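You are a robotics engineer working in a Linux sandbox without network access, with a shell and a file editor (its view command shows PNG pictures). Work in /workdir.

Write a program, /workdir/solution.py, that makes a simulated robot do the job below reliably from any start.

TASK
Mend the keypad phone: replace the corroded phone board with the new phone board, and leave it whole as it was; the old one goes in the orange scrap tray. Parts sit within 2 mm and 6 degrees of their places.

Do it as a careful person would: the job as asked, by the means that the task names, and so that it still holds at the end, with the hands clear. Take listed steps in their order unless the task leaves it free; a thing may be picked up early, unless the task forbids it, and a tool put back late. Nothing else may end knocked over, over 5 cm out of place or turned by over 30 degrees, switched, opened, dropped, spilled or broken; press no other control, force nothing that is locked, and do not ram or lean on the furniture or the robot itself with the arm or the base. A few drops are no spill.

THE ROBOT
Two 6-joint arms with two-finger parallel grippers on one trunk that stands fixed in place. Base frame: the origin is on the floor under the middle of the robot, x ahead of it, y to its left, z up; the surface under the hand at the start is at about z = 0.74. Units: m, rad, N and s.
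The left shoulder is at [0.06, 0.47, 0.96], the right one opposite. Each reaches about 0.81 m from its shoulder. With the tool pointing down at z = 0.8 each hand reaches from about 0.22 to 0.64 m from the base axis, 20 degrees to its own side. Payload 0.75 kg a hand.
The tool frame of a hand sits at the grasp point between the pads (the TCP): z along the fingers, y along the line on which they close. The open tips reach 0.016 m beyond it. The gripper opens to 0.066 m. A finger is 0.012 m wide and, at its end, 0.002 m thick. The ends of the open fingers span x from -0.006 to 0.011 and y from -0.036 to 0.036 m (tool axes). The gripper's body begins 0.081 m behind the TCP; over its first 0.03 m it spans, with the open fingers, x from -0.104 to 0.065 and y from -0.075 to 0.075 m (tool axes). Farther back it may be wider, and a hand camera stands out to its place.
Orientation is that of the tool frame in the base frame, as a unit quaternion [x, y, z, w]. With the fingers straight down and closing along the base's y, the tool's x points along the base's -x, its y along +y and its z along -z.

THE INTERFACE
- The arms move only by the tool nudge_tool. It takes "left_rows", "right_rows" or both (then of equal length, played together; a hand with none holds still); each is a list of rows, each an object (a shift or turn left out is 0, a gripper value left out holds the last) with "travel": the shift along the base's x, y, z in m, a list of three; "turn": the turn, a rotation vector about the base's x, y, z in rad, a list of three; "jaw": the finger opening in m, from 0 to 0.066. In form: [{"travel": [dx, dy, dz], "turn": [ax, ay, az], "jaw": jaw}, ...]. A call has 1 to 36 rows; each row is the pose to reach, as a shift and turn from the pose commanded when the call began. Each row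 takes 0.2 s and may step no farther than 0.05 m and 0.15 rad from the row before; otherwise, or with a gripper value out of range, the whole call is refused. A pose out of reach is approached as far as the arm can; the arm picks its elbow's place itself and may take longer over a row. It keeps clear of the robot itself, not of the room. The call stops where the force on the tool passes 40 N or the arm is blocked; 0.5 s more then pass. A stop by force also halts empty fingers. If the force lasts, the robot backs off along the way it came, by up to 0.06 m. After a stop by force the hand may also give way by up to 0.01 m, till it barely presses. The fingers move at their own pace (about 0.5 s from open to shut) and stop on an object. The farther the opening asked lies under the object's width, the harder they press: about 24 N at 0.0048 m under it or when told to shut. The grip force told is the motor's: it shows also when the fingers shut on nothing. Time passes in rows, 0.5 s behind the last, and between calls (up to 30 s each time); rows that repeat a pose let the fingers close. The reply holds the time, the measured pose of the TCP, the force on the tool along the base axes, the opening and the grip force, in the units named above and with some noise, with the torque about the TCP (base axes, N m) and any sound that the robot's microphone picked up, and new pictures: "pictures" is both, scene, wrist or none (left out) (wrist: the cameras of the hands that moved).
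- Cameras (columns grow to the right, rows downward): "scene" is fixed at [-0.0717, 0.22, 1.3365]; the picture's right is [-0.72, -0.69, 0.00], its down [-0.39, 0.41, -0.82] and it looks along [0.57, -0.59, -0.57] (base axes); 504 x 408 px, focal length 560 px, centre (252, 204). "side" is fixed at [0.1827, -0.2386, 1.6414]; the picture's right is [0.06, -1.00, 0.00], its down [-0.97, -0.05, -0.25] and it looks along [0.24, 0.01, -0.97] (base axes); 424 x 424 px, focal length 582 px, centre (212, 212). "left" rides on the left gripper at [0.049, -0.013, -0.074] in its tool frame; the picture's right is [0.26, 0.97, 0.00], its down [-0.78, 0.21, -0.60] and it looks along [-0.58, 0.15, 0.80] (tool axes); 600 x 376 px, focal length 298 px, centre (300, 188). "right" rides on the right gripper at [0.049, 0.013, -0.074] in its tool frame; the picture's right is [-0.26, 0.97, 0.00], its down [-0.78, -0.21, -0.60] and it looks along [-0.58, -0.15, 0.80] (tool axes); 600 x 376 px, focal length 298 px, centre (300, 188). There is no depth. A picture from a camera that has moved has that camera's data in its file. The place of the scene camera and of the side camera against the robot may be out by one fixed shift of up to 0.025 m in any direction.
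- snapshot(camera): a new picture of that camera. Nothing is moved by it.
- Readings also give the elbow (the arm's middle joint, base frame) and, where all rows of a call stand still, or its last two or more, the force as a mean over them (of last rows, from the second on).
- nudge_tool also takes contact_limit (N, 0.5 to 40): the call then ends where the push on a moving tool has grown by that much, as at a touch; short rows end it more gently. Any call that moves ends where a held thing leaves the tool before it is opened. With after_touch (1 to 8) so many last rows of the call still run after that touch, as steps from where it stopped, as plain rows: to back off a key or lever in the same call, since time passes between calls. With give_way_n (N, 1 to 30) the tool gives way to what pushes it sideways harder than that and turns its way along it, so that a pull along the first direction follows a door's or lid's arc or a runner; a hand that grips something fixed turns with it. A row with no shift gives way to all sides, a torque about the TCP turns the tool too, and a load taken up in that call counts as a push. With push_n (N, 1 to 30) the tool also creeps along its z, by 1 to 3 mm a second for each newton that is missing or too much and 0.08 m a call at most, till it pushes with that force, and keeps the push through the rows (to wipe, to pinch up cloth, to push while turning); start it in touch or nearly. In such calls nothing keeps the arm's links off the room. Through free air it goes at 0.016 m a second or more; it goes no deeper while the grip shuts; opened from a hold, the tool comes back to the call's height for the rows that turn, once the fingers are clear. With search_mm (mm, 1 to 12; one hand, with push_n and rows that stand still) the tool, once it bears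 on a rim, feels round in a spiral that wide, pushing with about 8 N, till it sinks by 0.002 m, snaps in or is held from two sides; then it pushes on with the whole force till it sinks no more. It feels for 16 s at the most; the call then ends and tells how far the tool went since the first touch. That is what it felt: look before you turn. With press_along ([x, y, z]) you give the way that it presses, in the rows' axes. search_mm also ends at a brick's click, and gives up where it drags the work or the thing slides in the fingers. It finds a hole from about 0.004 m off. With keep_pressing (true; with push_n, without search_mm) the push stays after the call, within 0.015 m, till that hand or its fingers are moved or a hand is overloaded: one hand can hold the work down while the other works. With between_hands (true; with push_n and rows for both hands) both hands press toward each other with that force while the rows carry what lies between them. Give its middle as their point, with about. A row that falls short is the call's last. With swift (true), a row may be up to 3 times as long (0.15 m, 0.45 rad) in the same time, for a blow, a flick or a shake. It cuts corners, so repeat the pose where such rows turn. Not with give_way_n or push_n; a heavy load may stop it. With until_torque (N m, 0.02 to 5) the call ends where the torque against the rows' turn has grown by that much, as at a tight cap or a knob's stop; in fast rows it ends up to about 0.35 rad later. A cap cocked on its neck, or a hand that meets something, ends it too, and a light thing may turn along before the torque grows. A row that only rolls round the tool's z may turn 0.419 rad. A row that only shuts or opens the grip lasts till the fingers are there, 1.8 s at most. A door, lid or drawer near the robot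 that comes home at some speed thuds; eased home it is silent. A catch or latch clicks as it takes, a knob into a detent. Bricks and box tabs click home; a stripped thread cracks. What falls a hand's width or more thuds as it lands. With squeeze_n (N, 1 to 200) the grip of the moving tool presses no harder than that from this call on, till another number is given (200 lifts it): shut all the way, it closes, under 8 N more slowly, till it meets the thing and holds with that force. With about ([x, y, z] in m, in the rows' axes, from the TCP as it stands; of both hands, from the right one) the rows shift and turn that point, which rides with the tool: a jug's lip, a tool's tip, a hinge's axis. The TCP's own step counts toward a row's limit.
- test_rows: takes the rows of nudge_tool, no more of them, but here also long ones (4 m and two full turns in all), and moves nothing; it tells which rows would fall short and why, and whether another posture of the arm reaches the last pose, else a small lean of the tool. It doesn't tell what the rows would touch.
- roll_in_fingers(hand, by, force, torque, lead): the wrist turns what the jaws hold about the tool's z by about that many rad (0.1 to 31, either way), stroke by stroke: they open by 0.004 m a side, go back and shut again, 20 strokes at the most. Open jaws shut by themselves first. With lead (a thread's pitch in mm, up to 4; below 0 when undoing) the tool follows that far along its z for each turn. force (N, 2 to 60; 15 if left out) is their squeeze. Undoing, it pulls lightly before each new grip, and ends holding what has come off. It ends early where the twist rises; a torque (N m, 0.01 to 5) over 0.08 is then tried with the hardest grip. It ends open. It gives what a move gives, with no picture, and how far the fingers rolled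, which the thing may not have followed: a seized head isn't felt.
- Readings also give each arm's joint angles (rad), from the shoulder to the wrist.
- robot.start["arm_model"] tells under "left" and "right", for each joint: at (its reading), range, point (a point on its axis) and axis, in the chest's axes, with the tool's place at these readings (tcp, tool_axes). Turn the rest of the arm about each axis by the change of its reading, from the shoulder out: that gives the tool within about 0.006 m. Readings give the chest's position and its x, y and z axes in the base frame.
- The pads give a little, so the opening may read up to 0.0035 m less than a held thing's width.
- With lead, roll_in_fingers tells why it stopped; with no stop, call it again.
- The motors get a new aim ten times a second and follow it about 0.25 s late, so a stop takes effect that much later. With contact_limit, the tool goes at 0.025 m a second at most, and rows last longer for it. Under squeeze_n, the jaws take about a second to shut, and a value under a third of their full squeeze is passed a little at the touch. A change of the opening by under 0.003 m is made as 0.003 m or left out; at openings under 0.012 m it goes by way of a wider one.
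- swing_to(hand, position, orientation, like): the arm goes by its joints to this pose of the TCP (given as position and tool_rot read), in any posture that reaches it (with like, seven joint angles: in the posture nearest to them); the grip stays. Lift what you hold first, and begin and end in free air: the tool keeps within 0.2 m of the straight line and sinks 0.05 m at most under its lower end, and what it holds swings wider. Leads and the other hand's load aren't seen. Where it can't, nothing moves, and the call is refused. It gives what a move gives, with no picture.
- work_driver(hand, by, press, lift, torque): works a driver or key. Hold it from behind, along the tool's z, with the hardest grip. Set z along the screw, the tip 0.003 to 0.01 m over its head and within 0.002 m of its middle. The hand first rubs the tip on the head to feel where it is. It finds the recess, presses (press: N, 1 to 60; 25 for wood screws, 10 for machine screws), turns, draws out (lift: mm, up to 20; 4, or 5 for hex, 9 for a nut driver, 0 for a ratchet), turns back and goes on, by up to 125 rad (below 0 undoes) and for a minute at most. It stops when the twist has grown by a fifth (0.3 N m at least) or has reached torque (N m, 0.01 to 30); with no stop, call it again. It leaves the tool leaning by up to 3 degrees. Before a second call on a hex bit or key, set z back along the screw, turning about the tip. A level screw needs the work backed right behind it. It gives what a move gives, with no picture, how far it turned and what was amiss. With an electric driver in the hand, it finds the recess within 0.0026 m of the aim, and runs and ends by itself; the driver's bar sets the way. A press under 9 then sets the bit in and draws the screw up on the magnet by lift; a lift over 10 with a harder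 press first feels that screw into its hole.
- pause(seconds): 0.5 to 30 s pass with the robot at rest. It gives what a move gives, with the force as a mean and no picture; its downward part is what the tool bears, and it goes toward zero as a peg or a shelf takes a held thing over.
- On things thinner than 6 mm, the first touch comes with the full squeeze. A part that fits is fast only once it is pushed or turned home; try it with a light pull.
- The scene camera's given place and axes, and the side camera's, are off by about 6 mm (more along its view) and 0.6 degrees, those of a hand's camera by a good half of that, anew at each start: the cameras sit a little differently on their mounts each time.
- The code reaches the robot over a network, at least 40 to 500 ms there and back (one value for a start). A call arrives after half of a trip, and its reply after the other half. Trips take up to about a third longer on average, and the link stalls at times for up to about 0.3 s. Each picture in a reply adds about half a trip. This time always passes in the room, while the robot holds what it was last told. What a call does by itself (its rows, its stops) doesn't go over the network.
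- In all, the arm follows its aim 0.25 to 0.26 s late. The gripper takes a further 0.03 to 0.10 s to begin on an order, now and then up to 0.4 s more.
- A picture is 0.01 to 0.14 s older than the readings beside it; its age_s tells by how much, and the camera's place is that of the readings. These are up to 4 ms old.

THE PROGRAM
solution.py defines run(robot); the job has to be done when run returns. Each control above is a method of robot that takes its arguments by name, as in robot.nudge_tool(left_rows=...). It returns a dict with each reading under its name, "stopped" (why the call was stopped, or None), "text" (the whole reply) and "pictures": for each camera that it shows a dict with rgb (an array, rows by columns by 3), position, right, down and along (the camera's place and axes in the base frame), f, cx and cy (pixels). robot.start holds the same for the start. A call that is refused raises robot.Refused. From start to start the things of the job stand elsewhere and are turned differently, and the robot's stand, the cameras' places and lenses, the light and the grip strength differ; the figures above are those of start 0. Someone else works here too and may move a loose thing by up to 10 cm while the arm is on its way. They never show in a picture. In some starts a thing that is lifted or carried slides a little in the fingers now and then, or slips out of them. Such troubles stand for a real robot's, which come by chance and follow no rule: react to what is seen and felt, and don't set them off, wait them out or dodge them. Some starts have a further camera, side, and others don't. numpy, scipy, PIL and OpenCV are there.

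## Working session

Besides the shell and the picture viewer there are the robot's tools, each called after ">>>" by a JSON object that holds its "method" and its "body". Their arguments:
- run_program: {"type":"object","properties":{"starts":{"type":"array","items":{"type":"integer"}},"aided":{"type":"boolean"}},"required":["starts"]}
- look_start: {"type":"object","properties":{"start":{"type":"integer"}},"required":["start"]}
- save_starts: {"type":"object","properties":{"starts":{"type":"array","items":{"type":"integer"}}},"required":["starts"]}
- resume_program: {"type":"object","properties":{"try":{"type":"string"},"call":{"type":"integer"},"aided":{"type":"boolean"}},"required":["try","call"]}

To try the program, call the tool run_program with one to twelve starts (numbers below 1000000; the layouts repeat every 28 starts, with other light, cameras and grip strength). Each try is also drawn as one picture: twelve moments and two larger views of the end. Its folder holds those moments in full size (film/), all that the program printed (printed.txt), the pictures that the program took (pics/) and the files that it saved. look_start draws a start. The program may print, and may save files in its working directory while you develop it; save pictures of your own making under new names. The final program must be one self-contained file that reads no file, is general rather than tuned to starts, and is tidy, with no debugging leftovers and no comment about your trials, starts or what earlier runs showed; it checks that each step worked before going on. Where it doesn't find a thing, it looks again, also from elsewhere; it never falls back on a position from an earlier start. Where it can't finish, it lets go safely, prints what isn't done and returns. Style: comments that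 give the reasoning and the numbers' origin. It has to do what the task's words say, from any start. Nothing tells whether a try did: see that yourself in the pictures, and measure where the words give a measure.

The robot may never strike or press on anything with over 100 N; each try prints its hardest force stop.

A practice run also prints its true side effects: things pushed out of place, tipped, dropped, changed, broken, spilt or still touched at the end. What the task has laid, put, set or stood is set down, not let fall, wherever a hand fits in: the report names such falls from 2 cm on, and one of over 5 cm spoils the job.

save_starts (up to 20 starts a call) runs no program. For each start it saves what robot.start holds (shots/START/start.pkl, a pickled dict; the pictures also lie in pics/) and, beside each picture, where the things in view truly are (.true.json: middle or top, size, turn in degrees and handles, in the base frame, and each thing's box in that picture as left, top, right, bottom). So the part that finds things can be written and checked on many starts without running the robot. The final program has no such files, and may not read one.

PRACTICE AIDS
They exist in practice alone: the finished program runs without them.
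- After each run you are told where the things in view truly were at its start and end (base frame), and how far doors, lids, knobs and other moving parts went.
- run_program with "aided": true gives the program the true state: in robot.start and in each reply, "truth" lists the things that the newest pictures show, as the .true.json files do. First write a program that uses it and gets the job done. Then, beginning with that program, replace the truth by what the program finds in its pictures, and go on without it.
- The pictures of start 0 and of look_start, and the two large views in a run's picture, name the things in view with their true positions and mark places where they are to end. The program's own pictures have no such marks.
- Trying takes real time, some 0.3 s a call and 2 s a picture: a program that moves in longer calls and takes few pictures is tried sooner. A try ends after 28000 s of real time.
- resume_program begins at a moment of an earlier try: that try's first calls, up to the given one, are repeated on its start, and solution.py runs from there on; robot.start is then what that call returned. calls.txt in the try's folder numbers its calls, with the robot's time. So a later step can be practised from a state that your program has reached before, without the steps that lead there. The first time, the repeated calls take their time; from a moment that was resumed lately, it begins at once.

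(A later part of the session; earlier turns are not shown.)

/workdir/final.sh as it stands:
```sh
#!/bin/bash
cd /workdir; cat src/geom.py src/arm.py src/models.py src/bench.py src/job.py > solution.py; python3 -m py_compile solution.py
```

```bash
cd /workdir && cp -r src src_v11 && ./final.sh && wc solution.py && awk 'length>118' solution.py | wc -l && sed -n 1,420p solution.py
```

```text
 1953 12788 97622 solution.py
0
"""Mend the keypad phone: swap its corroded board for the new one.

The phone is a stack: back shell (clamped in a holder), board, screen, earpiece,
keypad, front cover. The right hand takes the parts off from the top down and
lays them aside, puts the old board in the scrap tray, builds the stack up again
on the new board and presses the cover home.

The parts have about 1 mm of play in their guides, while the arm's readings are
off by several mm and degrees. So the fingers, the part and its seat are measured
together in the wrist camera's pictures, by fitting edge models to them, and the
last mm of each descent are made by feel.
"""
import copy
import functools
import itertools
import math

import cv2
import numpy as np
from scipy import ndimage, special
from scipy.spatial.transform import Rotation

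MM = 0.001
DEG = math.pi / 180


# ---------------------------------------------------------------- frames
# A pose is a 4 x 4 matrix. "a_b" is frame b as seen from frame a.

def pose(shift=(0, 0, 0), turn=(0, 0, 0)):
    """The pose with this origin and this rotation vector."""
    out = np.eye(4)
    out[:3, :3] = Rotation.from_rotvec(turn).as_matrix()
    out[:3, 3] = shift
    return out


def at_mm(x=0.0, y=0.0, z=0.0, yaw=0.0):
    """A level pose with its origin given in mm."""
    return pose((x * MM, y * MM, z * MM), (0, 0, yaw))


def inv(a_b):
    out = np.eye(4)
    out[:3, :3] = a_b[:3, :3].T
    out[:3, 3] = -a_b[:3, :3].T @ a_b[:3, 3]
    return out


def carry(a_b, points):
    """Points of frame b in frame a."""
    return np.asarray(points) @ a_b[:3, :3].T + a_b[:3, 3]


def turn_of(a_b):
    return Rotation.from_matrix(a_b[:3, :3]).as_rotvec()


def yaw_of(a_b):
    return math.atan2(a_b[1, 0], a_b[0, 0])


def six(a_b):
    """A pose as its shift and its rotation vector."""
    return np.r_[a_b[:3, 3], turn_of(a_b)]


def spread(xy, z, tilt, yaw):
    """Standard deviations of a pose in its own axes, from mm and degrees."""
    return np.array([xy * MM, xy * MM, z * MM, tilt * DEG, tilt * DEG, yaw * DEG])


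# ---------------------------------------------------------------- edge models
# Colour weights: the weighted sum of r, g, b is higher inside an outline than
# outside. Differences of channels ignore shadows and glare on grey things.
RED = (1.0, -0.5, -0.5)
PURPLE = (0.3, -1.0, 0.7)
GOLD = (0.6, 0.4, -1.0)
GREEN = (-0.6, 1.0, -0.4)
BLUE = (-1.0, 0.2, 0.8)
ORANGE = (1.0, 0.0, -1.0)
LIGHT = (1 / 3, 1 / 3, 1 / 3)
DARK = (-1 / 3, -1 / 3, -1 / 3)
BLACK = (-0.3, -0.4, -0.3)  # as DARK, but of two edges close together the darker one counts
EITHER = (0.3, 0.4, 0.3)  # for bare metal, which is lighter or darker as the lamp falls

# An edge model is an array with a row for each sample point: place (3),
# outward normal (3), depth of the wall under the edge, colour weights (3),
# direction of the edge (3).
PLACE, NORMAL, WALL, COLOUR, RUN = slice(0, 3), slice(3, 6), 6, slice(7, 10), slice(10, 13)
ONLY_FAR = -1.0  # as a wall depth: use the edge only where its wall is hidden


def edge_rows(points, normals, z, colour, wall):
    """Level edge points at height z (mm)."""
    n = len(points)
    normals = np.c_[normals, np.zeros(n)]
    return np.c_[np.asarray(points) * MM, np.full(n, z * MM), normals, np.full(n, wall * MM),
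                 np.tile(colour, (n, 1)), np.cross((0, 0, 1), normals)]


def slanted(a, b, outward, colour, count):
    """An edge between two points in space (mm)."""
    a, b = np.array(a, float) * MM, np.array(b, float) * MM
    points = a + np.outer((np.arange(count) + 0.5) / count, b - a)
    rest = np.r_[outward, 0, colour, (b - a) / np.linalg.norm(b - a)]
    return np.c_[points, np.tile(rest, (count, 1))]


def line(a, b, z, colour, wall=0.0, step=1.5):
    """A level edge from a to b (mm), with the coloured side on its left."""
    a, b = np.array(a, float), np.array(b, float)
    length = np.linalg.norm(b - a)
    n = max(2, round(length / step))
    points = a + np.outer((np.arange(n) + 0.5) / n, b - a)
    normal = np.array([b[1] - a[1], a[0] - b[0]]) / length
    return edge_rows(points, np.tile(normal, (n, 1)), z, colour, wall)


def box(x0, x1, y0, y1, z, colour, wall=0.0, corner=0.7, step=1.5, sides="NRFL", hole=False):
    """The straight sides (Near, Right, Far, Left) of a rectangle or of a hole."""
    c = corner
    ends = {"N": ((x0, y1 - c), (x0, y0 + c)), "R": ((x0 + c, y0), (x1 - c, y0)),
            "F": ((x1, y0 + c), (x1, y1 - c)), "L": ((x1 - c, y1), (x0 + c, y1))}
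    order = -1 if hole else 1
    return np.vstack([line(*ends[s][::order], z, colour, wall, step) for s in sides])


def ring(x, y, radius, z, colour, wall=0.0, count=10, hole=False):
    """The outline of a disc or of a round hole."""
    angle = np.arange(count) * 2 * math.pi / count
    out = np.c_[np.cos(angle), np.sin(angle)]
    return edge_rows((x, y) + radius * out, -out if hole else out, z, colour, wall)


def moved(edges, a_b):
    """An edge model of frame b in frame a."""
    out = edges.copy()
    out[:, PLACE] = carry(a_b, edges[:, PLACE])
    for columns in (NORMAL, RUN):
        out[:, columns] = edges[:, columns] @ a_b[:3, :3].T
    return out


def outlines_from(eye, edges):
    """Where the model's colours end as seen from this point, and which points count."""
    place = edges[:, PLACE].copy()
    sight = eye - place
    facing = np.sum(sight * edges[:, NORMAL], 1) / np.linalg.norm(sight, axis=1)
    # A wall that faces the camera carries the colour down to its foot.
    place[:, 2] -= np.where(facing > 0, np.maximum(edges[:, WALL], 0), 0)
    return place, (edges[:, WALL] >= 0) | (facing < 0.03)


# ---------------------------------------------------------------- pictures

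class View:
    """One picture, and a mask of what the fingers and their load hide in it."""

    def __init__(self, picture):
        self.rgb = np.array(picture["rgb"], np.float32)
        self.f = picture["f"]
        self.centre = np.array([picture["cx"], picture["cy"]])
        self.hidden = np.zeros(self.rgb.shape[:2], np.uint8)

    def project(self, points):
        """The pixels of points that are given in the camera's frame."""
        return self.centre + self.f * points[..., :2] / np.maximum(points[..., 2:], 1e-3)

    def sample(self, pixels, image=None):
        """Values at these places; the middle of the first pixel is (0.5, 0.5)."""
        grid = (pixels - 0.5).astype(np.float32)
        return cv2.remap(self.rgb if image is None else image, grid[..., 0], grid[..., 1],
                         cv2.INTER_LINEAR, borderMode=cv2.BORDER_REPLICATE)

    def shows(self, pixels):
        """Which of these pixels lie in the picture and are not hidden."""
        rows, columns = self.hidden.shape
        u, v = np.floor(pixels).astype(int).T
        inside = (u >= 3) & (u < columns - 3) & (v >= 3) & (v < rows - 3)
        return inside & (self.hidden[v.clip(0, rows - 1), u.clip(0, columns - 1)] == 0)

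    def outline(self, points, margin=3):
        """Mask of the convex hull of points that are given in the camera's frame."""
        mask = np.zeros_like(self.hidden)
        pixels = np.round(self.project(points).clip(-4000, 4000)).astype(np.int32)
        hull = cv2.convexHull(pixels)
        cv2.fillConvexPoly(mask, hull, 1)
        if margin:
            cv2.polylines(mask, [hull], True, 1, 2 * margin)
        return mask

    def changes_since(self, earlier, count=4):
        """Lines of sight to where the picture differs most from one taken at about the same place."""
        now, then = (cv2.GaussianBlur(view.rgb, (0, 0), 0.7) for view in (self, earlier))
        shown = 1 - cv2.dilate(self.hidden, np.ones((9, 9)), borderValue=1)
        warp = np.eye(3, dtype=np.float32)
        try:
            for blur in (15, 3):
                warp = cv2.findTransformECC(now.mean(2), then.mean(2), warp, cv2.MOTION_HOMOGRAPHY,
                                            (cv2.TERM_CRITERIA_COUNT, 25, 0), shown, blur)[1]
        except cv2.error:  # the two pictures cannot be laid over each other
            return []
        then = cv2.warpPerspective(then, warp, shown.shape[::-1], borderMode=cv2.BORDER_REPLICATE,
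                                   flags=cv2.INTER_LINEAR | cv2.WARP_INVERSE_MAP)
        # The exposure differs from picture to picture, and the lamp's sheen wanders.
        then *= (cv2.GaussianBlur(now, (0, 0), 20) + 5) / (cv2.GaussianBlur(then, (0, 0), 20) + 5)
        # Only what neither grain (3 grey levels) nor a shift of a pixel explains counts.
        # It is summed over about the earpiece's size in the picture.
        near = np.ones((3, 3))
        excess = np.maximum(now - cv2.dilate(then, near), cv2.erode(then, near) - now).max(2)
        change = cv2.GaussianBlur((excess - 3).clip(0, 25) * shown, (0, 0), 5)
        sights = []
        for _ in range(count):
            peak = cv2.minMaxLoc(change)[3]
            sights.append(np.r_[(np.add(peak, 0.5) - self.centre) / self.f, 1])
            cv2.circle(change, peak, 18, 0, -1)
        return sights

    def from_above(self, cam_plane, half, cell):
        """A square of a plane as seen from above (rows along x), and where it shows."""
        ticks = np.arange(-half, half + 1) * cell
        grid = np.stack([*np.meshgrid(ticks, ticks, indexing="ij"), np.zeros((len(ticks),) * 2)], -1)
        pixels = self.project(carry(cam_plane, grid)).clip(-9, 9999)
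        blur = 0.4 * cell * self.f / np.linalg.norm(cam_plane[:3, 3])
        picture = self.sample(pixels, cv2.GaussianBlur(self.rgb, (0, 0), blur))
        return picture, self.shows(pixels.reshape(-1, 2)).reshape(grid.shape[:2])

    def search(self, edges, guess, span, turn, cell, count=4):
        """The best matches of a level model within span and turn of the guess."""
        level = np.median(edges[:, 2])
        edges = edges[::math.ceil(len(edges) / 160)]
        radius = np.linalg.norm(edges[:, :2], axis=1).max()
        reach, rim = math.ceil(span / cell), math.ceil((radius + 0.03) / cell)
        picture, shown = self.from_above(guess @ pose((0, 0, level)), reach + rim, cell)
        shown = cv2.erode(shown.astype(np.float32), np.ones((3, 3)))

        @functools.cache
        def response(colour, sector):
            """Near 1 by an edge of this colour and direction, near 0 in clutter."""
            signal = picture @ np.array(colour, np.float32)
            dx, dy = (cv2.Sobel(signal, -1, k, 1 - k, scale=-1 / 8) for k in (0, 1))
            cos, sin = math.cos(sector * math.pi / 8), math.sin(sector * math.pi / 8)
            fall = dx * cos + dy * sin
            fall = (abs(fall) if colour == EITHER else fall) - abs(dy * cos - dx * sin)
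            edge = cv2.dilate(((fall - 1) / 6).clip(0, 1) * shown, np.ones((3, 3)))
            return (cv2.blur(edge, (3, 3)) - 0.7 * cv2.blur(edge, (17, 17))) * shown

        eye = inv(guess)[:3, 3]
        size = 2 * reach + 1
        best, best_yaw = np.full((size, size), -1.0), np.zeros((size, size))
        for yaw in np.linspace(-turn, turn, 2 * math.ceil(turn * radius / cell / 2) + 1):
            turned = moved(edges, at_mm(yaw=yaw))
            place, usable = outlines_from(eye, turned)
            # Each point is carried along its line of sight into the rectified plane.
            flat = eye[:2] + (place - eye)[:, :2] * ((eye[2] - level) / (eye[2] - place[:, 2:]))
            corners = rim + np.round(flat / cell).astype(int).clip(-rim, rim)
            sectors = np.round(np.arctan2(turned[:, 4], turned[:, 3]) * 8 / math.pi) % 16
            total, seen = np.zeros((2, size, size), np.float32)
            for k in np.flatnonzero(usable):
                window = tuple(slice(c, c + size) for c in corners[k])
                total += response(tuple(turned[k, COLOUR]), sectors[k])[window]
                seen += shown[window]
            score = total / (0.6 * seen + 0.4 * usable.sum())
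            best_yaw[score > best] = yaw
            best = np.maximum(best, score)
        matches = []
        for _ in range(count):
            i, j = np.unravel_index(best.argmax(), best.shape)
            shift = ((i - reach) * cell, (j - reach) * cell, 0)
            matches.append(guess @ pose(shift, (0, 0, best_yaw[i, j])))
            best[max(i - 4, 0):i + 5, max(j - 4, 0):j + 5] = -1
        return matches

    def find_edges(self, edges, cam_thing, reach):
        """Seek each visible model point along its normal, within reach pixels.

        Gives the indices of the visible points, their places, their normals in
        the picture, the found places along these normals and the contrasts.
        """
        place, usable = outlines_from(inv(cam_thing)[:3, 3], edges)
        in_cam = carry(cam_thing, place)
        pixel = self.project(in_cam)
        index = np.flatnonzero(usable & (in_cam[:, 2] > 0.02) & self.shows(pixel))
        place, pixel, normal3 = place[index], pixel[index], edges[index, NORMAL]
        if len(index) == 0:
            return index, place, pixel, np.zeros(0), np.zeros(0)
        tangent = self.project(carry(cam_thing, place + 1e-4 * edges[index, RUN])) - pixel
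        tangent /= np.linalg.norm(tangent, axis=1, keepdims=True)
        normal = tangent[:, ::-1] * (1, -1)
        outward = self.project(carry(cam_thing, place + 1e-4 * normal3)) - pixel
        normal *= np.sign(np.sum(normal * outward, 1, keepdims=True))
        steps = np.arange(-reach - 3, reach + 3.01, 0.5)
        lines = pixel[:, None] + steps[:, None] * normal[:, None]
        rgb = sum(self.sample(lines + k * tangent[:, None]) for k in (-1, 0, 1)) / 3
        signal = np.einsum("nsc,nc->ns", rgb, edges[index, COLOUR])
        black = np.all(edges[index, COLOUR] == BLACK, 1)
        signal[black] = -80 * np.log(10 - signal[black])
        # The fall of the signal per pixel, smoothed over about the lens's blur.
        fall = -2 * ndimage.gaussian_filter1d(signal, 1.4, axis=1, order=1, mode="nearest")
        either = np.all(edges[index, COLOUR] == EITHER, 1)
        fall[either] = abs(fall[either])
        peak = (fall[:, 1:-1] >= fall[:, :-2]) & (fall[:, 1:-1] > fall[:, 2:])
        near = np.exp(-0.5 * (steps[1:-1] / (0.7 * reach)) ** 2) * (abs(steps[1:-1]) <= reach)
        merit = np.sqrt(fall[:, 1:-1].clip(0)) * peak * near
        best = merit.argmax(1) + 1
        rows = np.arange(len(index))
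        before, top, after = (fall[rows, best + k] for k in (-1, 0, 1))
        bend = np.minimum(before - 2 * top + after, -1e-6)
        offset = steps[best] + 0.25 * ((before - after) / bend).clip(-1, 1)
        contrast = np.where(merit.max(1) > 0, top, 0)
        return index, place, normal, np.sum(normal * pixel, 1) + offset, contrast

    def fit(self, edges, guess, doubt, reaches=(8, 5, 3, 2, 2), bloom=1e-3):
        """Fit a model's pose in the camera's frame; guess and doubt are the prior.

        bloom is how far (pixels) glare may have moved all edges in or out alike.
        """
        cam_thing, swell = guess, 0.0
        prior = np.diag(1 / np.r_[doubt, bloom] ** 2)
        for reach in reaches:
            index, place, normal, found, contrast = self.find_edges(edges, cam_thing, reach)
            if len(index) < 8:
                return Fit(cam_thing, [], len(index))
            # Grain gives falls of up to about 1.5 grey levels per pixel.
            trust = ((contrast - 1.5) / 4).clip(0, 1)
            for scale in np.geomspace(reach, max(0.5 + bloom, reach / 5), 4):
                in_cam = carry(cam_thing, place)
                miss = found - np.sum(normal * self.project(in_cam), 1) - swell
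                push = self.f / in_cam[:, 2:] * np.c_[
                    normal, -np.sum(normal * in_cam[:, :2], 1) / in_cam[:, 2]]
                push = push @ cam_thing[:3, :3]
                jacobian = np.c_[push, np.cross(place, push), np.ones(len(push))]
                # Neighbouring points err alike, so each counts as good to 1 pixel.
                weight = trust / (1 + (miss / scale) ** 2) ** 2
                information = jacobian.T @ (weight[:, None] * jacobian) + prior
                pull = jacobian.T @ (weight * miss) - prior @ np.r_[six(inv(guess) @ cam_thing), swell]
                step = np.linalg.solve(information, pull)
                cam_thing, swell = cam_thing @ pose(step[:3], step[3:6]), swell + step[6]
        return Fit(cam_thing, contrast[(abs(miss) < 1 + bloom) & (trust > 0.3)], len(index))


class Fit:
    """A fitted pose, how many of the visible model points agree with it, and how clearly they show."""

    def __init__(self, cam_thing, contrasts, visible):
        self.pose, self.hits = cam_thing, len(contrasts)
        self.share = self.hits / max(visible, 1)
        self.strength = self.share * np.sqrt(contrasts).sum()


# ---------------------------------------------------------------- the arm
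# The hand frame has its origin between the ends of the fingers. With the
# fingers down its axes are the base's: x ahead, y along the jaws, z up.
TOOL_HAND = pose((0.0035, 0, 0.016), (0, math.pi, 0))
OPEN = 0.066
JOINTS = [0, 1, 3, 4, 5, 6]  # the third of the seven readings is no real joint
LIFT, ELBOW, ROLL = 1, 2, 5

# Friction holds each joint until its aim is this far away (rad), and each new
# aim scatters by the second amount; both are measured on single joints.
STICTION = np.array([2.55, 0, 0, 2.9, 2.6, 3.0]) * 1e-3
SCATTER = np.array([1.5, 2.8, 3.3, 2.4, 3.1, 3.0]) * 1e-3
ENCODER_STEP = 1.53e-3
# The friction and the sag of shoulder and elbow grow with the lever on which the
# hand's weight acts (rad per m); a straight line fitted to the joints' readings.
LOADED_STICTION, SAG = 0.027, 0.04
# A descent that meets something ends at this force (N); friction shows up to 5.
GUARD = 12


class Mishap(Exception):
    """A step did not work; it may be tried again."""


class Blocked(Mishap):
    """Something is in the way of the fingers."""


class TooFar(Mishap):
    """No posture of the arm reaches a pose."""


def gap(a, b):
    """Shift and turn, in the base's axes, that lead from pose a to pose b."""
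    return np.r_[b[:3, 3] - a[:3, 3], turn_of(b @ inv(a))]


def shifted(a, step):
    """Pose a after a shift (and turn) in the base's axes."""
    out = a.copy()
    out[:3, 3] += step[:3]
    if len(step) == 6:
        out[:3, :3] = Rotation.from_rotvec(step[3:]).as_matrix() @ a[:3, :3]
    return out


def raised(a, height):
    """Pose a, higher by so much."""
    return shifted(a, (0, 0, height))


class Arm:
    """The right arm, driven so that the fingers come to rest where they are sent."""

    def __init__(self, robot):
        self.robot = robot
        self.reply = robot.start
        model, chest = robot.start["arm_model"]["right"], robot.start["chest position"]
        self.zero = np.array(model["at"])[JOINTS]
        self.points = np.array(model["point"])[JOINTS] + chest
        self.axes = np.array(model["axis"])[JOINTS]
        self.limits = np.array(model["range"])[JOINTS]
        axes = Rotation.from_matrix(np.array(model["tool_axes"]).T)
        self.zero_hand = pose(np.add(model["tcp"], chest), axes.as_rotvec()) @ TOOL_HAND
        # The joint angles at which the present command would leave no friction.
        self.aim, self.aim_variance = self.joints(), np.full(6, 1e-4)
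        self.sounds = []
        # The turn from the hand's attitude as read to its true one. It comes from
        # errors of the joints, so it is kept in axes that turn with the first one.
```

```bash
cd /workdir && sed -n 420,860p solution.py
```

```text
        # errors of the joints, so it is kept in axes that turn with the first one.
        self.lean = Rotation.identity()

    def joints(self):
        return np.array(self.reply["right_joint angles"])[JOINTS]

    def read(self):
        """The hand's pose as the motors tell it."""
        turn = Rotation.from_quat(self.reply["right_tool_rot"]).as_rotvec()
        return pose(self.reply["right_position"], turn) @ TOOL_HAND

    def hand(self):
        """The hand's pose with its attitude corrected."""
        return shifted(self.read(), np.r_[0, 0, 0, self.swing().apply(self.lean.as_rotvec())])

    def swing(self):
        return Rotation.from_rotvec((0, 0, self.joints()[0]))

    def correct(self, turn):
        """Note that the hand is truly turned by this much more, about the base's axes."""
        self.lean = Rotation.from_rotvec(self.swing().inv().apply(turn)) * self.lean

    def width(self):
        return self.reply["right_width"]

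    def force(self):
        return np.array(self.reply.get("right_mean force", self.reply["right_ft_force"]))

    def bearing(self):
        """The upward force that the shoulder's lift motor shows, with its friction."""
        lever = self.forward(self.joints())[1][:, LIFT]
        return lever @ np.r_[self.force(), self.reply["right_ft_torque"]] / lever[2]

    def arc(self):
        """The shift of the hand per unit of rise when the lift joint moves alone."""
        lever = self.forward(self.joints())[1][:3, LIFT]
        return lever / lever[2]

    def forward(self, joints):
        """The hand's pose at these joint angles, and its Jacobian."""
        chain, axes, points = np.eye(4), [], []
        for point, axis, angle in zip(self.points, self.axes, joints - self.zero):
            axes.append(chain[:3, :3] @ axis)
            points.append(carry(chain, point))
            chain = chain @ pose(point, axis * angle) @ pose(-point)
        hand = chain @ self.zero_hand
        return hand, np.r_[np.cross(axes, hand[:3, 3] - np.array(points)).T, np.array(axes).T]

    def stiction(self, joints):
        """How far each joint trails its aim in this posture."""
        return STICTION + LOADED_STICTION * abs(self.forward(joints)[1][2])

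    def command(self, aim):
        """The pose of the tool that has to be asked for so that it sags to this aim."""
        return self.forward(aim + SAG * self.forward(aim)[1][2])[0] @ inv(TOOL_HAND)

    def inverse(self, goal, joints):
        """Newton's steps from these joint angles to those of a pose near by."""
        for _ in range(3):
            hand, jacobian = self.forward(joints)
            joints = joints + np.linalg.solve(jacobian, gap(hand, goal))
        return joints

    def solve(self, goal):
        """The joint angles for a pose, with the wrist's roll within half a turn; None if out of reach."""
        joints, now = self.joints(), self.hand()
        joints[ROLL] -= yaw_of(goal) - yaw_of(now)
        begin, goal = self.forward(joints)[0], shifted(self.forward(self.joints())[0], gap(now, goal))
        for share in (0.25, 0.5, 0.75, 1, 1):
            joints = self.inverse(shifted(begin, share * gap(begin, goal)), joints)
        joints[ROLL] = (joints[ROLL] + math.pi) % (2 * math.pi) - math.pi
        free = np.all((joints > self.limits[:, 0] + 0.05) & (joints < self.limits[:, 1] - 0.05))
        # With the elbow straighter than 0.7 rad the hand no longer follows well.
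        if free and joints[ELBOW] > 0.7 and np.linalg.norm(gap(self.forward(joints)[0], goal)) < 1 * MM:
            return joints
        return None

    def within_reach(self, goal):
        """The pose itself or the same with the wrist leaning in, or turned short of its roll's limit."""
        inward = np.cross(goal[:3, 3] - self.points[0], (0, 0, 1))
        inward /= np.linalg.norm(inward)
        for yaw in (0, 10, -10):
            for angle in range(0, 33, 2):
                leaning = shifted(goal @ at_mm(yaw=yaw * DEG), np.r_[0, 0, 0, angle * DEG * inward])
                if self.solve(leaning) is not None:
                    return leaning
        raise TooFar("the hand does not reach its goal")

    def roll_to(self, angle):
        """Turn the last joint alone; it cannot pass the half turn, so no short cut."""
        step = np.eye(6)[ROLL] * (angle - self.aim[ROLL]) / 2
        count = math.ceil(abs(step[ROLL]) / 0.14)  # a row may turn 0.15 rad
        for _ in range(2):
            self.send([self.aim + step * (k + 1) / count for k in (*range(count), count - 1)])

    def send(self, aims, jaw=None, touching=False, **options):
        """Play these joint aims as rows, and update the estimate of the aim."""
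        before, origin = self.joints(), self.command(self.aim)
        rows = []
        for aim in aims:
            step = gap(origin, self.command(aim))
            rows.append({"travel": step[:3].tolist(), "turn": step[3:].tolist()})
            if jaw is not None:
                rows[-1]["jaw"] = float(np.clip(jaw, 0, OPEN))
        try:
            self.reply = self.robot.nudge_tool(right_rows=rows, pictures="none", **options)
        except self.robot.Refused as refusal:
            raise Mishap(f"a move was refused: {refusal}") from refusal
        if self.reply.get("heard"):
            self.sounds.append(self.reply["heard"])
        # A long move changes the sag by about 0.4 % of its length.
        self.aim_variance += 2e-4 ** 2 + (0.004 * np.linalg.norm(aims[-1] - self.aim)) ** 2
        self.aim = aims[-1]
        if self.reply["stopped"] or "out of reach" in self.reply["text"]:
            self.aim, self.aim_variance = self.joints(), np.full(6, 1e-4)
        elif not touching:
            self.learn_aim(self.joints() - before)
        if self.reply["stopped"]:
            raise Blocked("a move was " + self.reply["stopped"])

    def learn_aim(self, went):
        """A Kalman filter for each joint's aim.

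        A joint that moved trails its aim by its stiction. One that stood still
        only tells that its aim is no farther than that, which cuts off the
        tail of the estimate.
        """
        slack, moved = self.aim - self.joints(), abs(went) > ENCODER_STEP / 2
        side = np.sign(np.where(moved, went, slack))
        sigma = np.sqrt(self.aim_variance + (1.35 * SCATTER) ** 2)
        excess = (side * slack - self.stiction(self.joints()) - ~moved * ENCODER_STEP / 2) / sigma
        tail = math.sqrt(2 / math.pi) / special.erfcx(excess.clip(-20) / math.sqrt(2))
        self.aim = self.aim - side * np.where(moved, excess, tail) * self.aim_variance / sigma
        self.aim_variance *= 1 - np.where(moved, 1, tail * (tail - excess)) * self.aim_variance / sigma ** 2

    def path(self, goal, pace):
        """Joint aims along a straight line, each leading its joint by the stiction."""
        step = gap(self.hand(), goal)
        joints = self.joints()
        begin = self.forward(joints)[0]
        count = math.ceil(max(np.linalg.norm(step[:3]) / pace, np.linalg.norm(step[3:]) / 0.08, 1))
        count = min(count, 32)  # a call takes 36 rows
        aims = []
        for k in range(1, count + 1):
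            last, joints = joints, self.inverse(shifted(begin, step * k / count), joints)
            lead = ((joints - last) * count / SCATTER / 2).clip(-1, 1)
            aims.append(joints + lead * self.stiction(joints))
        return aims

    def move(self, goal, pace=0.025, **options):
        """Go straight to a pose, by pace in each row; two more rows let the arm catch up."""
        aims = self.path(goal, pace)
        self.send(aims + aims[-1:] * 2, **options)

    def settle(self, goal, xy=0.5 * MM, z=1.5 * MM, turn=0.6 * DEG, along=(0, 0, 1), tries=12):
        """Creep up to a pose, moving only those joints that are worth their scatter.

        The hand may end up to z higher or lower, on the line of direction along.
        """
        way = gap(self.hand(), goal)
        if np.linalg.norm(way[:3]) > 10 * MM or np.linalg.norm(way[3:]) > 5 * DEG:
            self.move(goal, pace=0.01, contact_limit=GUARD)
        scale = np.eye(6)
        scale[:2, 2] = -np.array(along[:2])
        scale /= np.array([xy, xy, z, turn, turn, turn])[:, None]
        for _ in range(tries):
            if self.bearing() > 6:
                raise Blocked("the hand bears on something")
            error = scale @ gap(self.hand(), goal)
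            if np.all(abs(error) <= 1):
                break
            joints = self.joints()
            jacobian = scale @ self.forward(joints)[1]
            risk = np.sum((0.6 * SCATTER * jacobian) ** 2, 0)
            best = (math.inf, None)
            for code in range(1, 64):  # each choice among the six joints
                used = (code >> np.arange(6)) & 1 == 1
                step = np.zeros(6)
                step[used] = np.linalg.lstsq(jacobian[:, used], error, rcond=None)[0]
                cost = np.sum((error - jacobian @ step) ** 2) + risk[used].sum()
                best = min(best, (cost, step), key=lambda pair: pair[0])
            step = best[1]
            self.send([joints + step + np.sign(step) * (self.stiction(joints) - 0.7 * SCATTER)] * 2)

    def sink(self, depth):
        """Aim this far under the hand by the lift joint alone.

        Friction holds the other joints, so the hand keeps to one known arc.
        """
        aim = self.joints()
        step = -depth / self.forward(aim)[1][2, LIFT]
        aim[LIFT] += step + np.sign(step) * self.stiction(aim)[LIFT]
        self.send([aim] * 3, touching=True)

    def deepen(self, depth):
        """Lower the aim farther along that arc."""
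        step = -depth / self.forward(self.aim)[1][2, LIFT]
        self.send([self.aim + step * np.eye(6)[LIFT]] * 3, touching=True)

    def press(self, depth):
        """Lower the aim straight down; on something firm each mm adds about 1.6 N."""
        self.send([self.inverse(raised(self.forward(self.aim)[0], -depth), self.aim)] * 3, touching=True)

    def slide(self, shift):
        """Aim sideways, while the lift joint keeps up its pressure."""
        joints = self.joints()
        step = np.linalg.solve(self.forward(joints)[1], np.r_[shift[:2], 0, 0, 0, 0])
        aim = joints + step + (step / SCATTER).clip(-1, 1) * self.stiction(joints)
        aim[LIFT] = self.aim[LIFT] + step[LIFT]
        self.send([aim] * 3, touching=True)

    def relax(self):
        """Aim at where the hand is, so that it presses on nothing."""
        self.send([self.joints()] * 2, touching=True)

    def jaws(self, opening, **options):
        """Open or shut the fingers; under squeeze_n that takes about a second, or six rows."""
        self.send([self.aim] * 6, jaw=opening, touching=True, **options)


# ---------------------------------------------------------------- the things
# All measures are in mm and are taken from wrist pictures of each thing from
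# several sides. The parts are drawn where they sit in the phone: x from the
# middle of the back shell toward the earpiece, z from the table.

# The wrist camera in the hand frame, from the robot's description. Its true
# place is measured from the fingers' outlines before the job begins.
HAND_CAM = pose((-0.04516, 0.01296, 0.0906), (2.0492, 1.5777, 0.5222))
# The corners of the underside of the gripper's body, from the robot's description.
BODY = np.array([(x, y, 97) for x in (-62, 108) for y in (-75, 75)]) * MM


def finger_edges(opening):
    """The end and the two slanting outlines of each finger, in the hand frame."""
    edges = []
    for side in (1, -1):
        y = side * opening / MM / 2
        far, up_far = np.array([4.75, y, 0]), np.array([3.43, side * 0.91, 10])
        near, up_near = np.array([-5.07, y + side * 2.07, 0]), np.array([-2.1, side * 4.1, 10])
        edges += [slanted((-3.75, y, 0), (3.75, y, 0), (0, -side, -1), DARK, 10),
                  slanted(far + 0.1 * up_far, far + 2 * up_far, (1, 0, -0.3), DARK, 20),
                  slanted(near + 0.1 * up_near, near + 2 * up_near, (-1, 0, -0.3), DARK, 20)]
    return np.vstack(edges)


def finger_corners(opening, side):
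    """Points whose hull covers one finger in the wrist picture."""
    y = opening / MM / 2
    corners = [(-4.75, y, 0), (4.75, y, 0), (-5.07, y + 2.1, 0), (4.75, y + 2.1, 0),
               (-16.6, y + 24.6, 55), (23.6, y + 5, 55), (-16.6, y + 3, 55),
               (23.6, y + 60, 55), (-16.6, y + 60, 62)]
    return np.array(corners) * (MM, side * MM, MM)


def finger_points(opening):
    """Points all around the lowest 36 mm of both fingers, whose backs slope by 0.41."""
    return np.array([(x * (6 + 0.3 * z), side * (opening / MM / 2 + back * (2.1 + 0.41 * z)), z)
                     for z in range(0, 37, 3) for x in (-1, 0, 1) for back in (0, 1) for side in (1, -1)]) * MM


COVER_WINDOWS = [(7.41, 40.7, 16.25), (-51.32, -10.32, 18.43)]  # from x, to x, half width


def cover_edges():
    """The red outline and the two windows."""
    edges = [box(-59.46, 59.46, -25.82, 25.82, 45.75, RED, ONLY_FAR, corner=9)]
    for x0, x1, y in COVER_WINDOWS:
        edges.append(box(x0, x1, -y, y, 46.6, RED, ONLY_FAR, corner=1.5, hole=True))
    return np.vstack(edges)


def keypad_edges():
    """Call keys, ring key, key block, mat, the twelve keys and the two pin holes."""
    top = 46.6
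    edges = [box(4.2, 6.25, 7.85, 13.85, top, GREEN, step=0.8, corner=0.5),
             box(4.2, 6.25, -13.85, -7.85, top, RED, step=0.8, corner=0.5),
             box(3.07, 13.1, -4.68, 4.68, top, LIGHT, corner=2.7, step=1),
             box(-23.1, 15.4, -17.25, 17.25, 46.1, DARK, 5.1, corner=3),
             box(-25.8, 25.8, -21.46, 21.46, 41.0, EITHER, ONLY_FAR, corner=4, step=2.5)]
    for x in -1.37 - 5.72 * np.arange(4):
        for y in (-10.64, 0, 10.64):
            edges.append(box(x - 2.43, x + 2.43, y - 4.71, y + 4.71, top, LIGHT, corner=1.5, step=3))
    edges += [ring(22.5, y, 1.86, 41.0, EITHER) for y in (-18, 18)]
    return moved(np.vstack(edges), at_mm(-27))


def screen_edges():
    """White frame, black glass, and the orange strip that tells which end is which."""
    edges = [box(-21, 21, -19, 19, 44.4, LIGHT, ONLY_FAR, corner=1.5),
             box(-15.8, 19.33, -17.3, 17.3, 44.4, DARK, corner=1),
             box(-20.76, -16.6, -11.85, 11.85, 44.4, ORANGE, step=1, sides="NRL")]
    return moved(np.vstack(edges), at_mm(21.8))


def earpiece_edges():
    """Only the dark grille counts: the frame mirrors what is around it."""
    return moved(box(-2.26, 2.26, -5.8, 5.8, 44.6, BLACK, corner=0.38, step=0.6), at_mm(49.9))


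def board_edges(clean):
    """Outline, pin holes, the guides of the screen and, if clean, the key contacts."""
    top, metal = 39.0, tuple(-c for c in PURPLE)
    outline = box(-54.15, 55.8, -21.5, 21.5, top, PURPLE, 2, corner=5, step=2, sides="NRL")
    edges = [line((55.8, y), (55.8, y + 9), top, PURPLE, 2) for y in (-17, 8)]
    for x in (4.8, 40.2):
        outline = outline[abs(outline[:, 0] / MM - x) > 4.5]
        edges += [line((x - 2.5 * side, 19.45 * side), (x + 2.5 * side, 19.45 * side), top, metal)
                  for side in (1, -1)]
    edges += [box(x, x + 2.2, -10.9, 10.9, 41, metal, 2, sides="NF") for x in (-1.65, 43.35)]
    edges += [ring(-4.5, y, 1.83, top, PURPLE, count=8, hole=True) for y in (-18, 18)]
    if clean:
        contacts = [(-49.05 + 7.65 * k, y) for k in range(4) for y in (-12.4, 0, 12.4)]
        contacts += [(x, y) for x in (-18.75, -12.3) for y in (-14.45, 14.45)] + [(-15.55, 0)]
        edges += [ring(x, y, 3.02, top, GOLD, count=8) for x, y in contacts]
    return np.vstack([outline, *edges])


def shell_edges():
    """The back shell with its three gold contacts, and the holder's jaws and plate."""
    edges = [box(-59, 59, -25.57, 25.57, 33.04, DARK, ONLY_FAR, corner=10, step=2, sides="RL"),
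             box(-69.83, -60, -14.9, 14.9, 31.68, DARK, ONLY_FAR, corner=1, sides="NRL"),
             box(60, 69.83, -14.9, 14.9, 31.68, DARK, ONLY_FAR, corner=1, sides="FRL"),
             box(-83.25, 83.25, -47.29, 47.29, 11.74, EITHER, ONLY_FAR, corner=8, step=2, sides="RL")]
    for y in (-43, 33):
        edges.append(box(-83.25, 83.25, y, y + 10, 11.74, EITHER, ONLY_FAR, 0, 1, sides="NF"))
    for y in (2.96, 7.44, 11.92):
        edges.append(box(-16.03, -11.89, y - 1.05, y + 1.05, 37.38, (0.5, 0.5, 0), 0, 0.5, 1))
    for quadrant in range(4):
        angle = (np.linspace(15, 75, 4) + 90 * quadrant) * DEG
        out = np.c_[np.cos(angle), np.sin(angle)]
        edges.append(edge_rows(np.sign(out) * (51.35, 17.83) + 7.73 * out, out, 32.87, DARK, ONLY_FAR))
    return np.vstack(edges)


def rest_edges(colour, half):
    """A strip of 30 wide with two rails whose tops are lighter than their sides."""
    edges = [box(1.15 - half, half - 1.15, -14.62, 14.62, 6.5, colour, 6.5, corner=4, step=step, sides=sides)
             for sides, step in (("RL", 5), ("NF", 1))]
    for y in (-11.84, 7.11):
        edges.append(box(3 - half, half - 3, y, y + 4.73, 12, LIGHT, corner=1, step=5, sides="RL"))
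    return np.vstack(edges)


def tray_edges():
    """The orange rim."""
    return box(-75, 75, -37.5, 37.5, 21.5, ORANGE, 18.2, corner=9, step=1.5)


def block(x0, x1, y, z0, z1):
    """The corners of a block that reaches from -y to y; mm in, m out."""
    return np.array([(x, side * y, z) for x in (x0, x1) for side in (1, -1) for z in (z0, z1)]) * MM


def outside(corners, points):
    """How far the nearest of some points lies outside a block; below 0 if it is inside."""
    return np.maximum(corners.min(0) - points, points - corners.max(0)).max(-1).min()


def patch(x0, x1, y, z):
    """A grid of points on a level face, for sampling its colour."""
    return np.array([(x, w, z) for x in np.linspace(x0, x1, 20) for w in np.linspace(-y, y, 10)]) * MM


def colourless(rgb):
    """The green and the blue rest have the grey one's shape, but over twice this chroma."""
    return np.median(np.ptp(rgb, axis=1) / rgb.max(1).clip(1)) < 0.25


def orange(rgb):
    """Even with a board in it, over a third of the tray's floor shows."""
    return np.mean((rgb[:, 2] < 0.6 * rgb[:, 0]) & (rgb[:, 1] > 1.15 * rgb[:, 2])) > 0.25


def corroded(rgb):
    """Corrosion is pale green and brown; a sound board is purple, with more blue than green."""
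    return np.mean(rgb[:, 1] > rgb[:, 2] + 3) > 0.15


def framed(rgb):
    """Half of the points lie on the earpiece's frame, which is 2 to 6 times as light as its grille."""
    dark, light = np.percentile(rgb.mean(1), (25, 62))
    return light > 1.75 * dark and colourless(rgb[rgb.mean(1) >= light])


def plain(rgb):
    """The backs of the parts are of one light grey."""
    low, high = np.percentile(rgb.mean(1), (10, 90))
    return colourless(rgb) and low > max(0.65 * high, 60)


class Thing:
    """Something to be seen. Its own frame lies at origin in the frame it is drawn in.

    tint: points and a test of their colours, for things that share their shape.
    """

    def __init__(self, name, edges, extent, origin=(0, 0, 0), tint=None):
        self.name = name
        self.seat = at_mm(*origin)
        self.edges = moved(edges, inv(self.seat))
        self.corners = carry(inv(self.seat), block(*extent))
        self.solids = [self.corners]
        self.bottom, self.top = self.corners[:, 2].min(), self.corners[:, 2].max()
        self.small = bool(np.ptp(self.corners, axis=0).max() < 20 * MM)
        self.tint = tint and (carry(inv(self.seat), tint[0]), tint[1])
        self.pose = None
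        self.least_share = 0.66  # a right fit agrees in 0.8 to 1 of its points, a wrong one in under 0.6
        self.least_hits = 0  # how many points have to agree in a wide search
        self.bloom = 0.001  # see View.fit
        self.load = {}  # the parts that lie on it, lowest first, and where


# The hold of a board by the two bars that guide the screen.
BY_BARS = (26.45, 0, 2.5, 90, 47)


class Part(Thing):
    """A part of the phone. Its own frame lies at grip, where the finger ends take it.

    holds: the usual grip, then others for where a fall has left no room for it. Each is
    a shift along x, y and z (mm), the jaws' turn (degrees) and the width that they meet (mm).
    squeeze: how hard the jaws hold (N).
    guides: how far above its seat the part meets its pins, tabs or rim (mm).
    proud: how high its highest corner may read over its seat (mm). Seated parts
    read up to 1 mm, the cover 1.9; caught on a guide they read 0.6 more at least.
    slack: how much lower the finger ends may reach before they land on something (mm).
    facing: the hand's turn against the part. With half a turn, the 0.104 m of
    the gripper's body point to the robot, clear of the leaflet behind the work.
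    """

    def __init__(self, name, edges, extent, grip, holds, squeeze, guides=0, proud=0, slack=0, facing=0, tint=None):
        super().__init__(name, edges, extent, grip, tint)
        self.guides, self.proud, self.slack = np.array([guides, proud, slack]) * MM
        self.holds, self.squeeze, self.facing = holds, squeeze, facing
        self.least_hits = min(0.45 * len(self.edges), 110)
        self.windows = []
        self.tumbled = []  # the same part as it looks when it lies on another face
        self.forget_holds()

    def use_hold(self, number, facing=None):
        """Grip it by this hold from now on. The spare holds are for tight places, so the jaws open less."""
```

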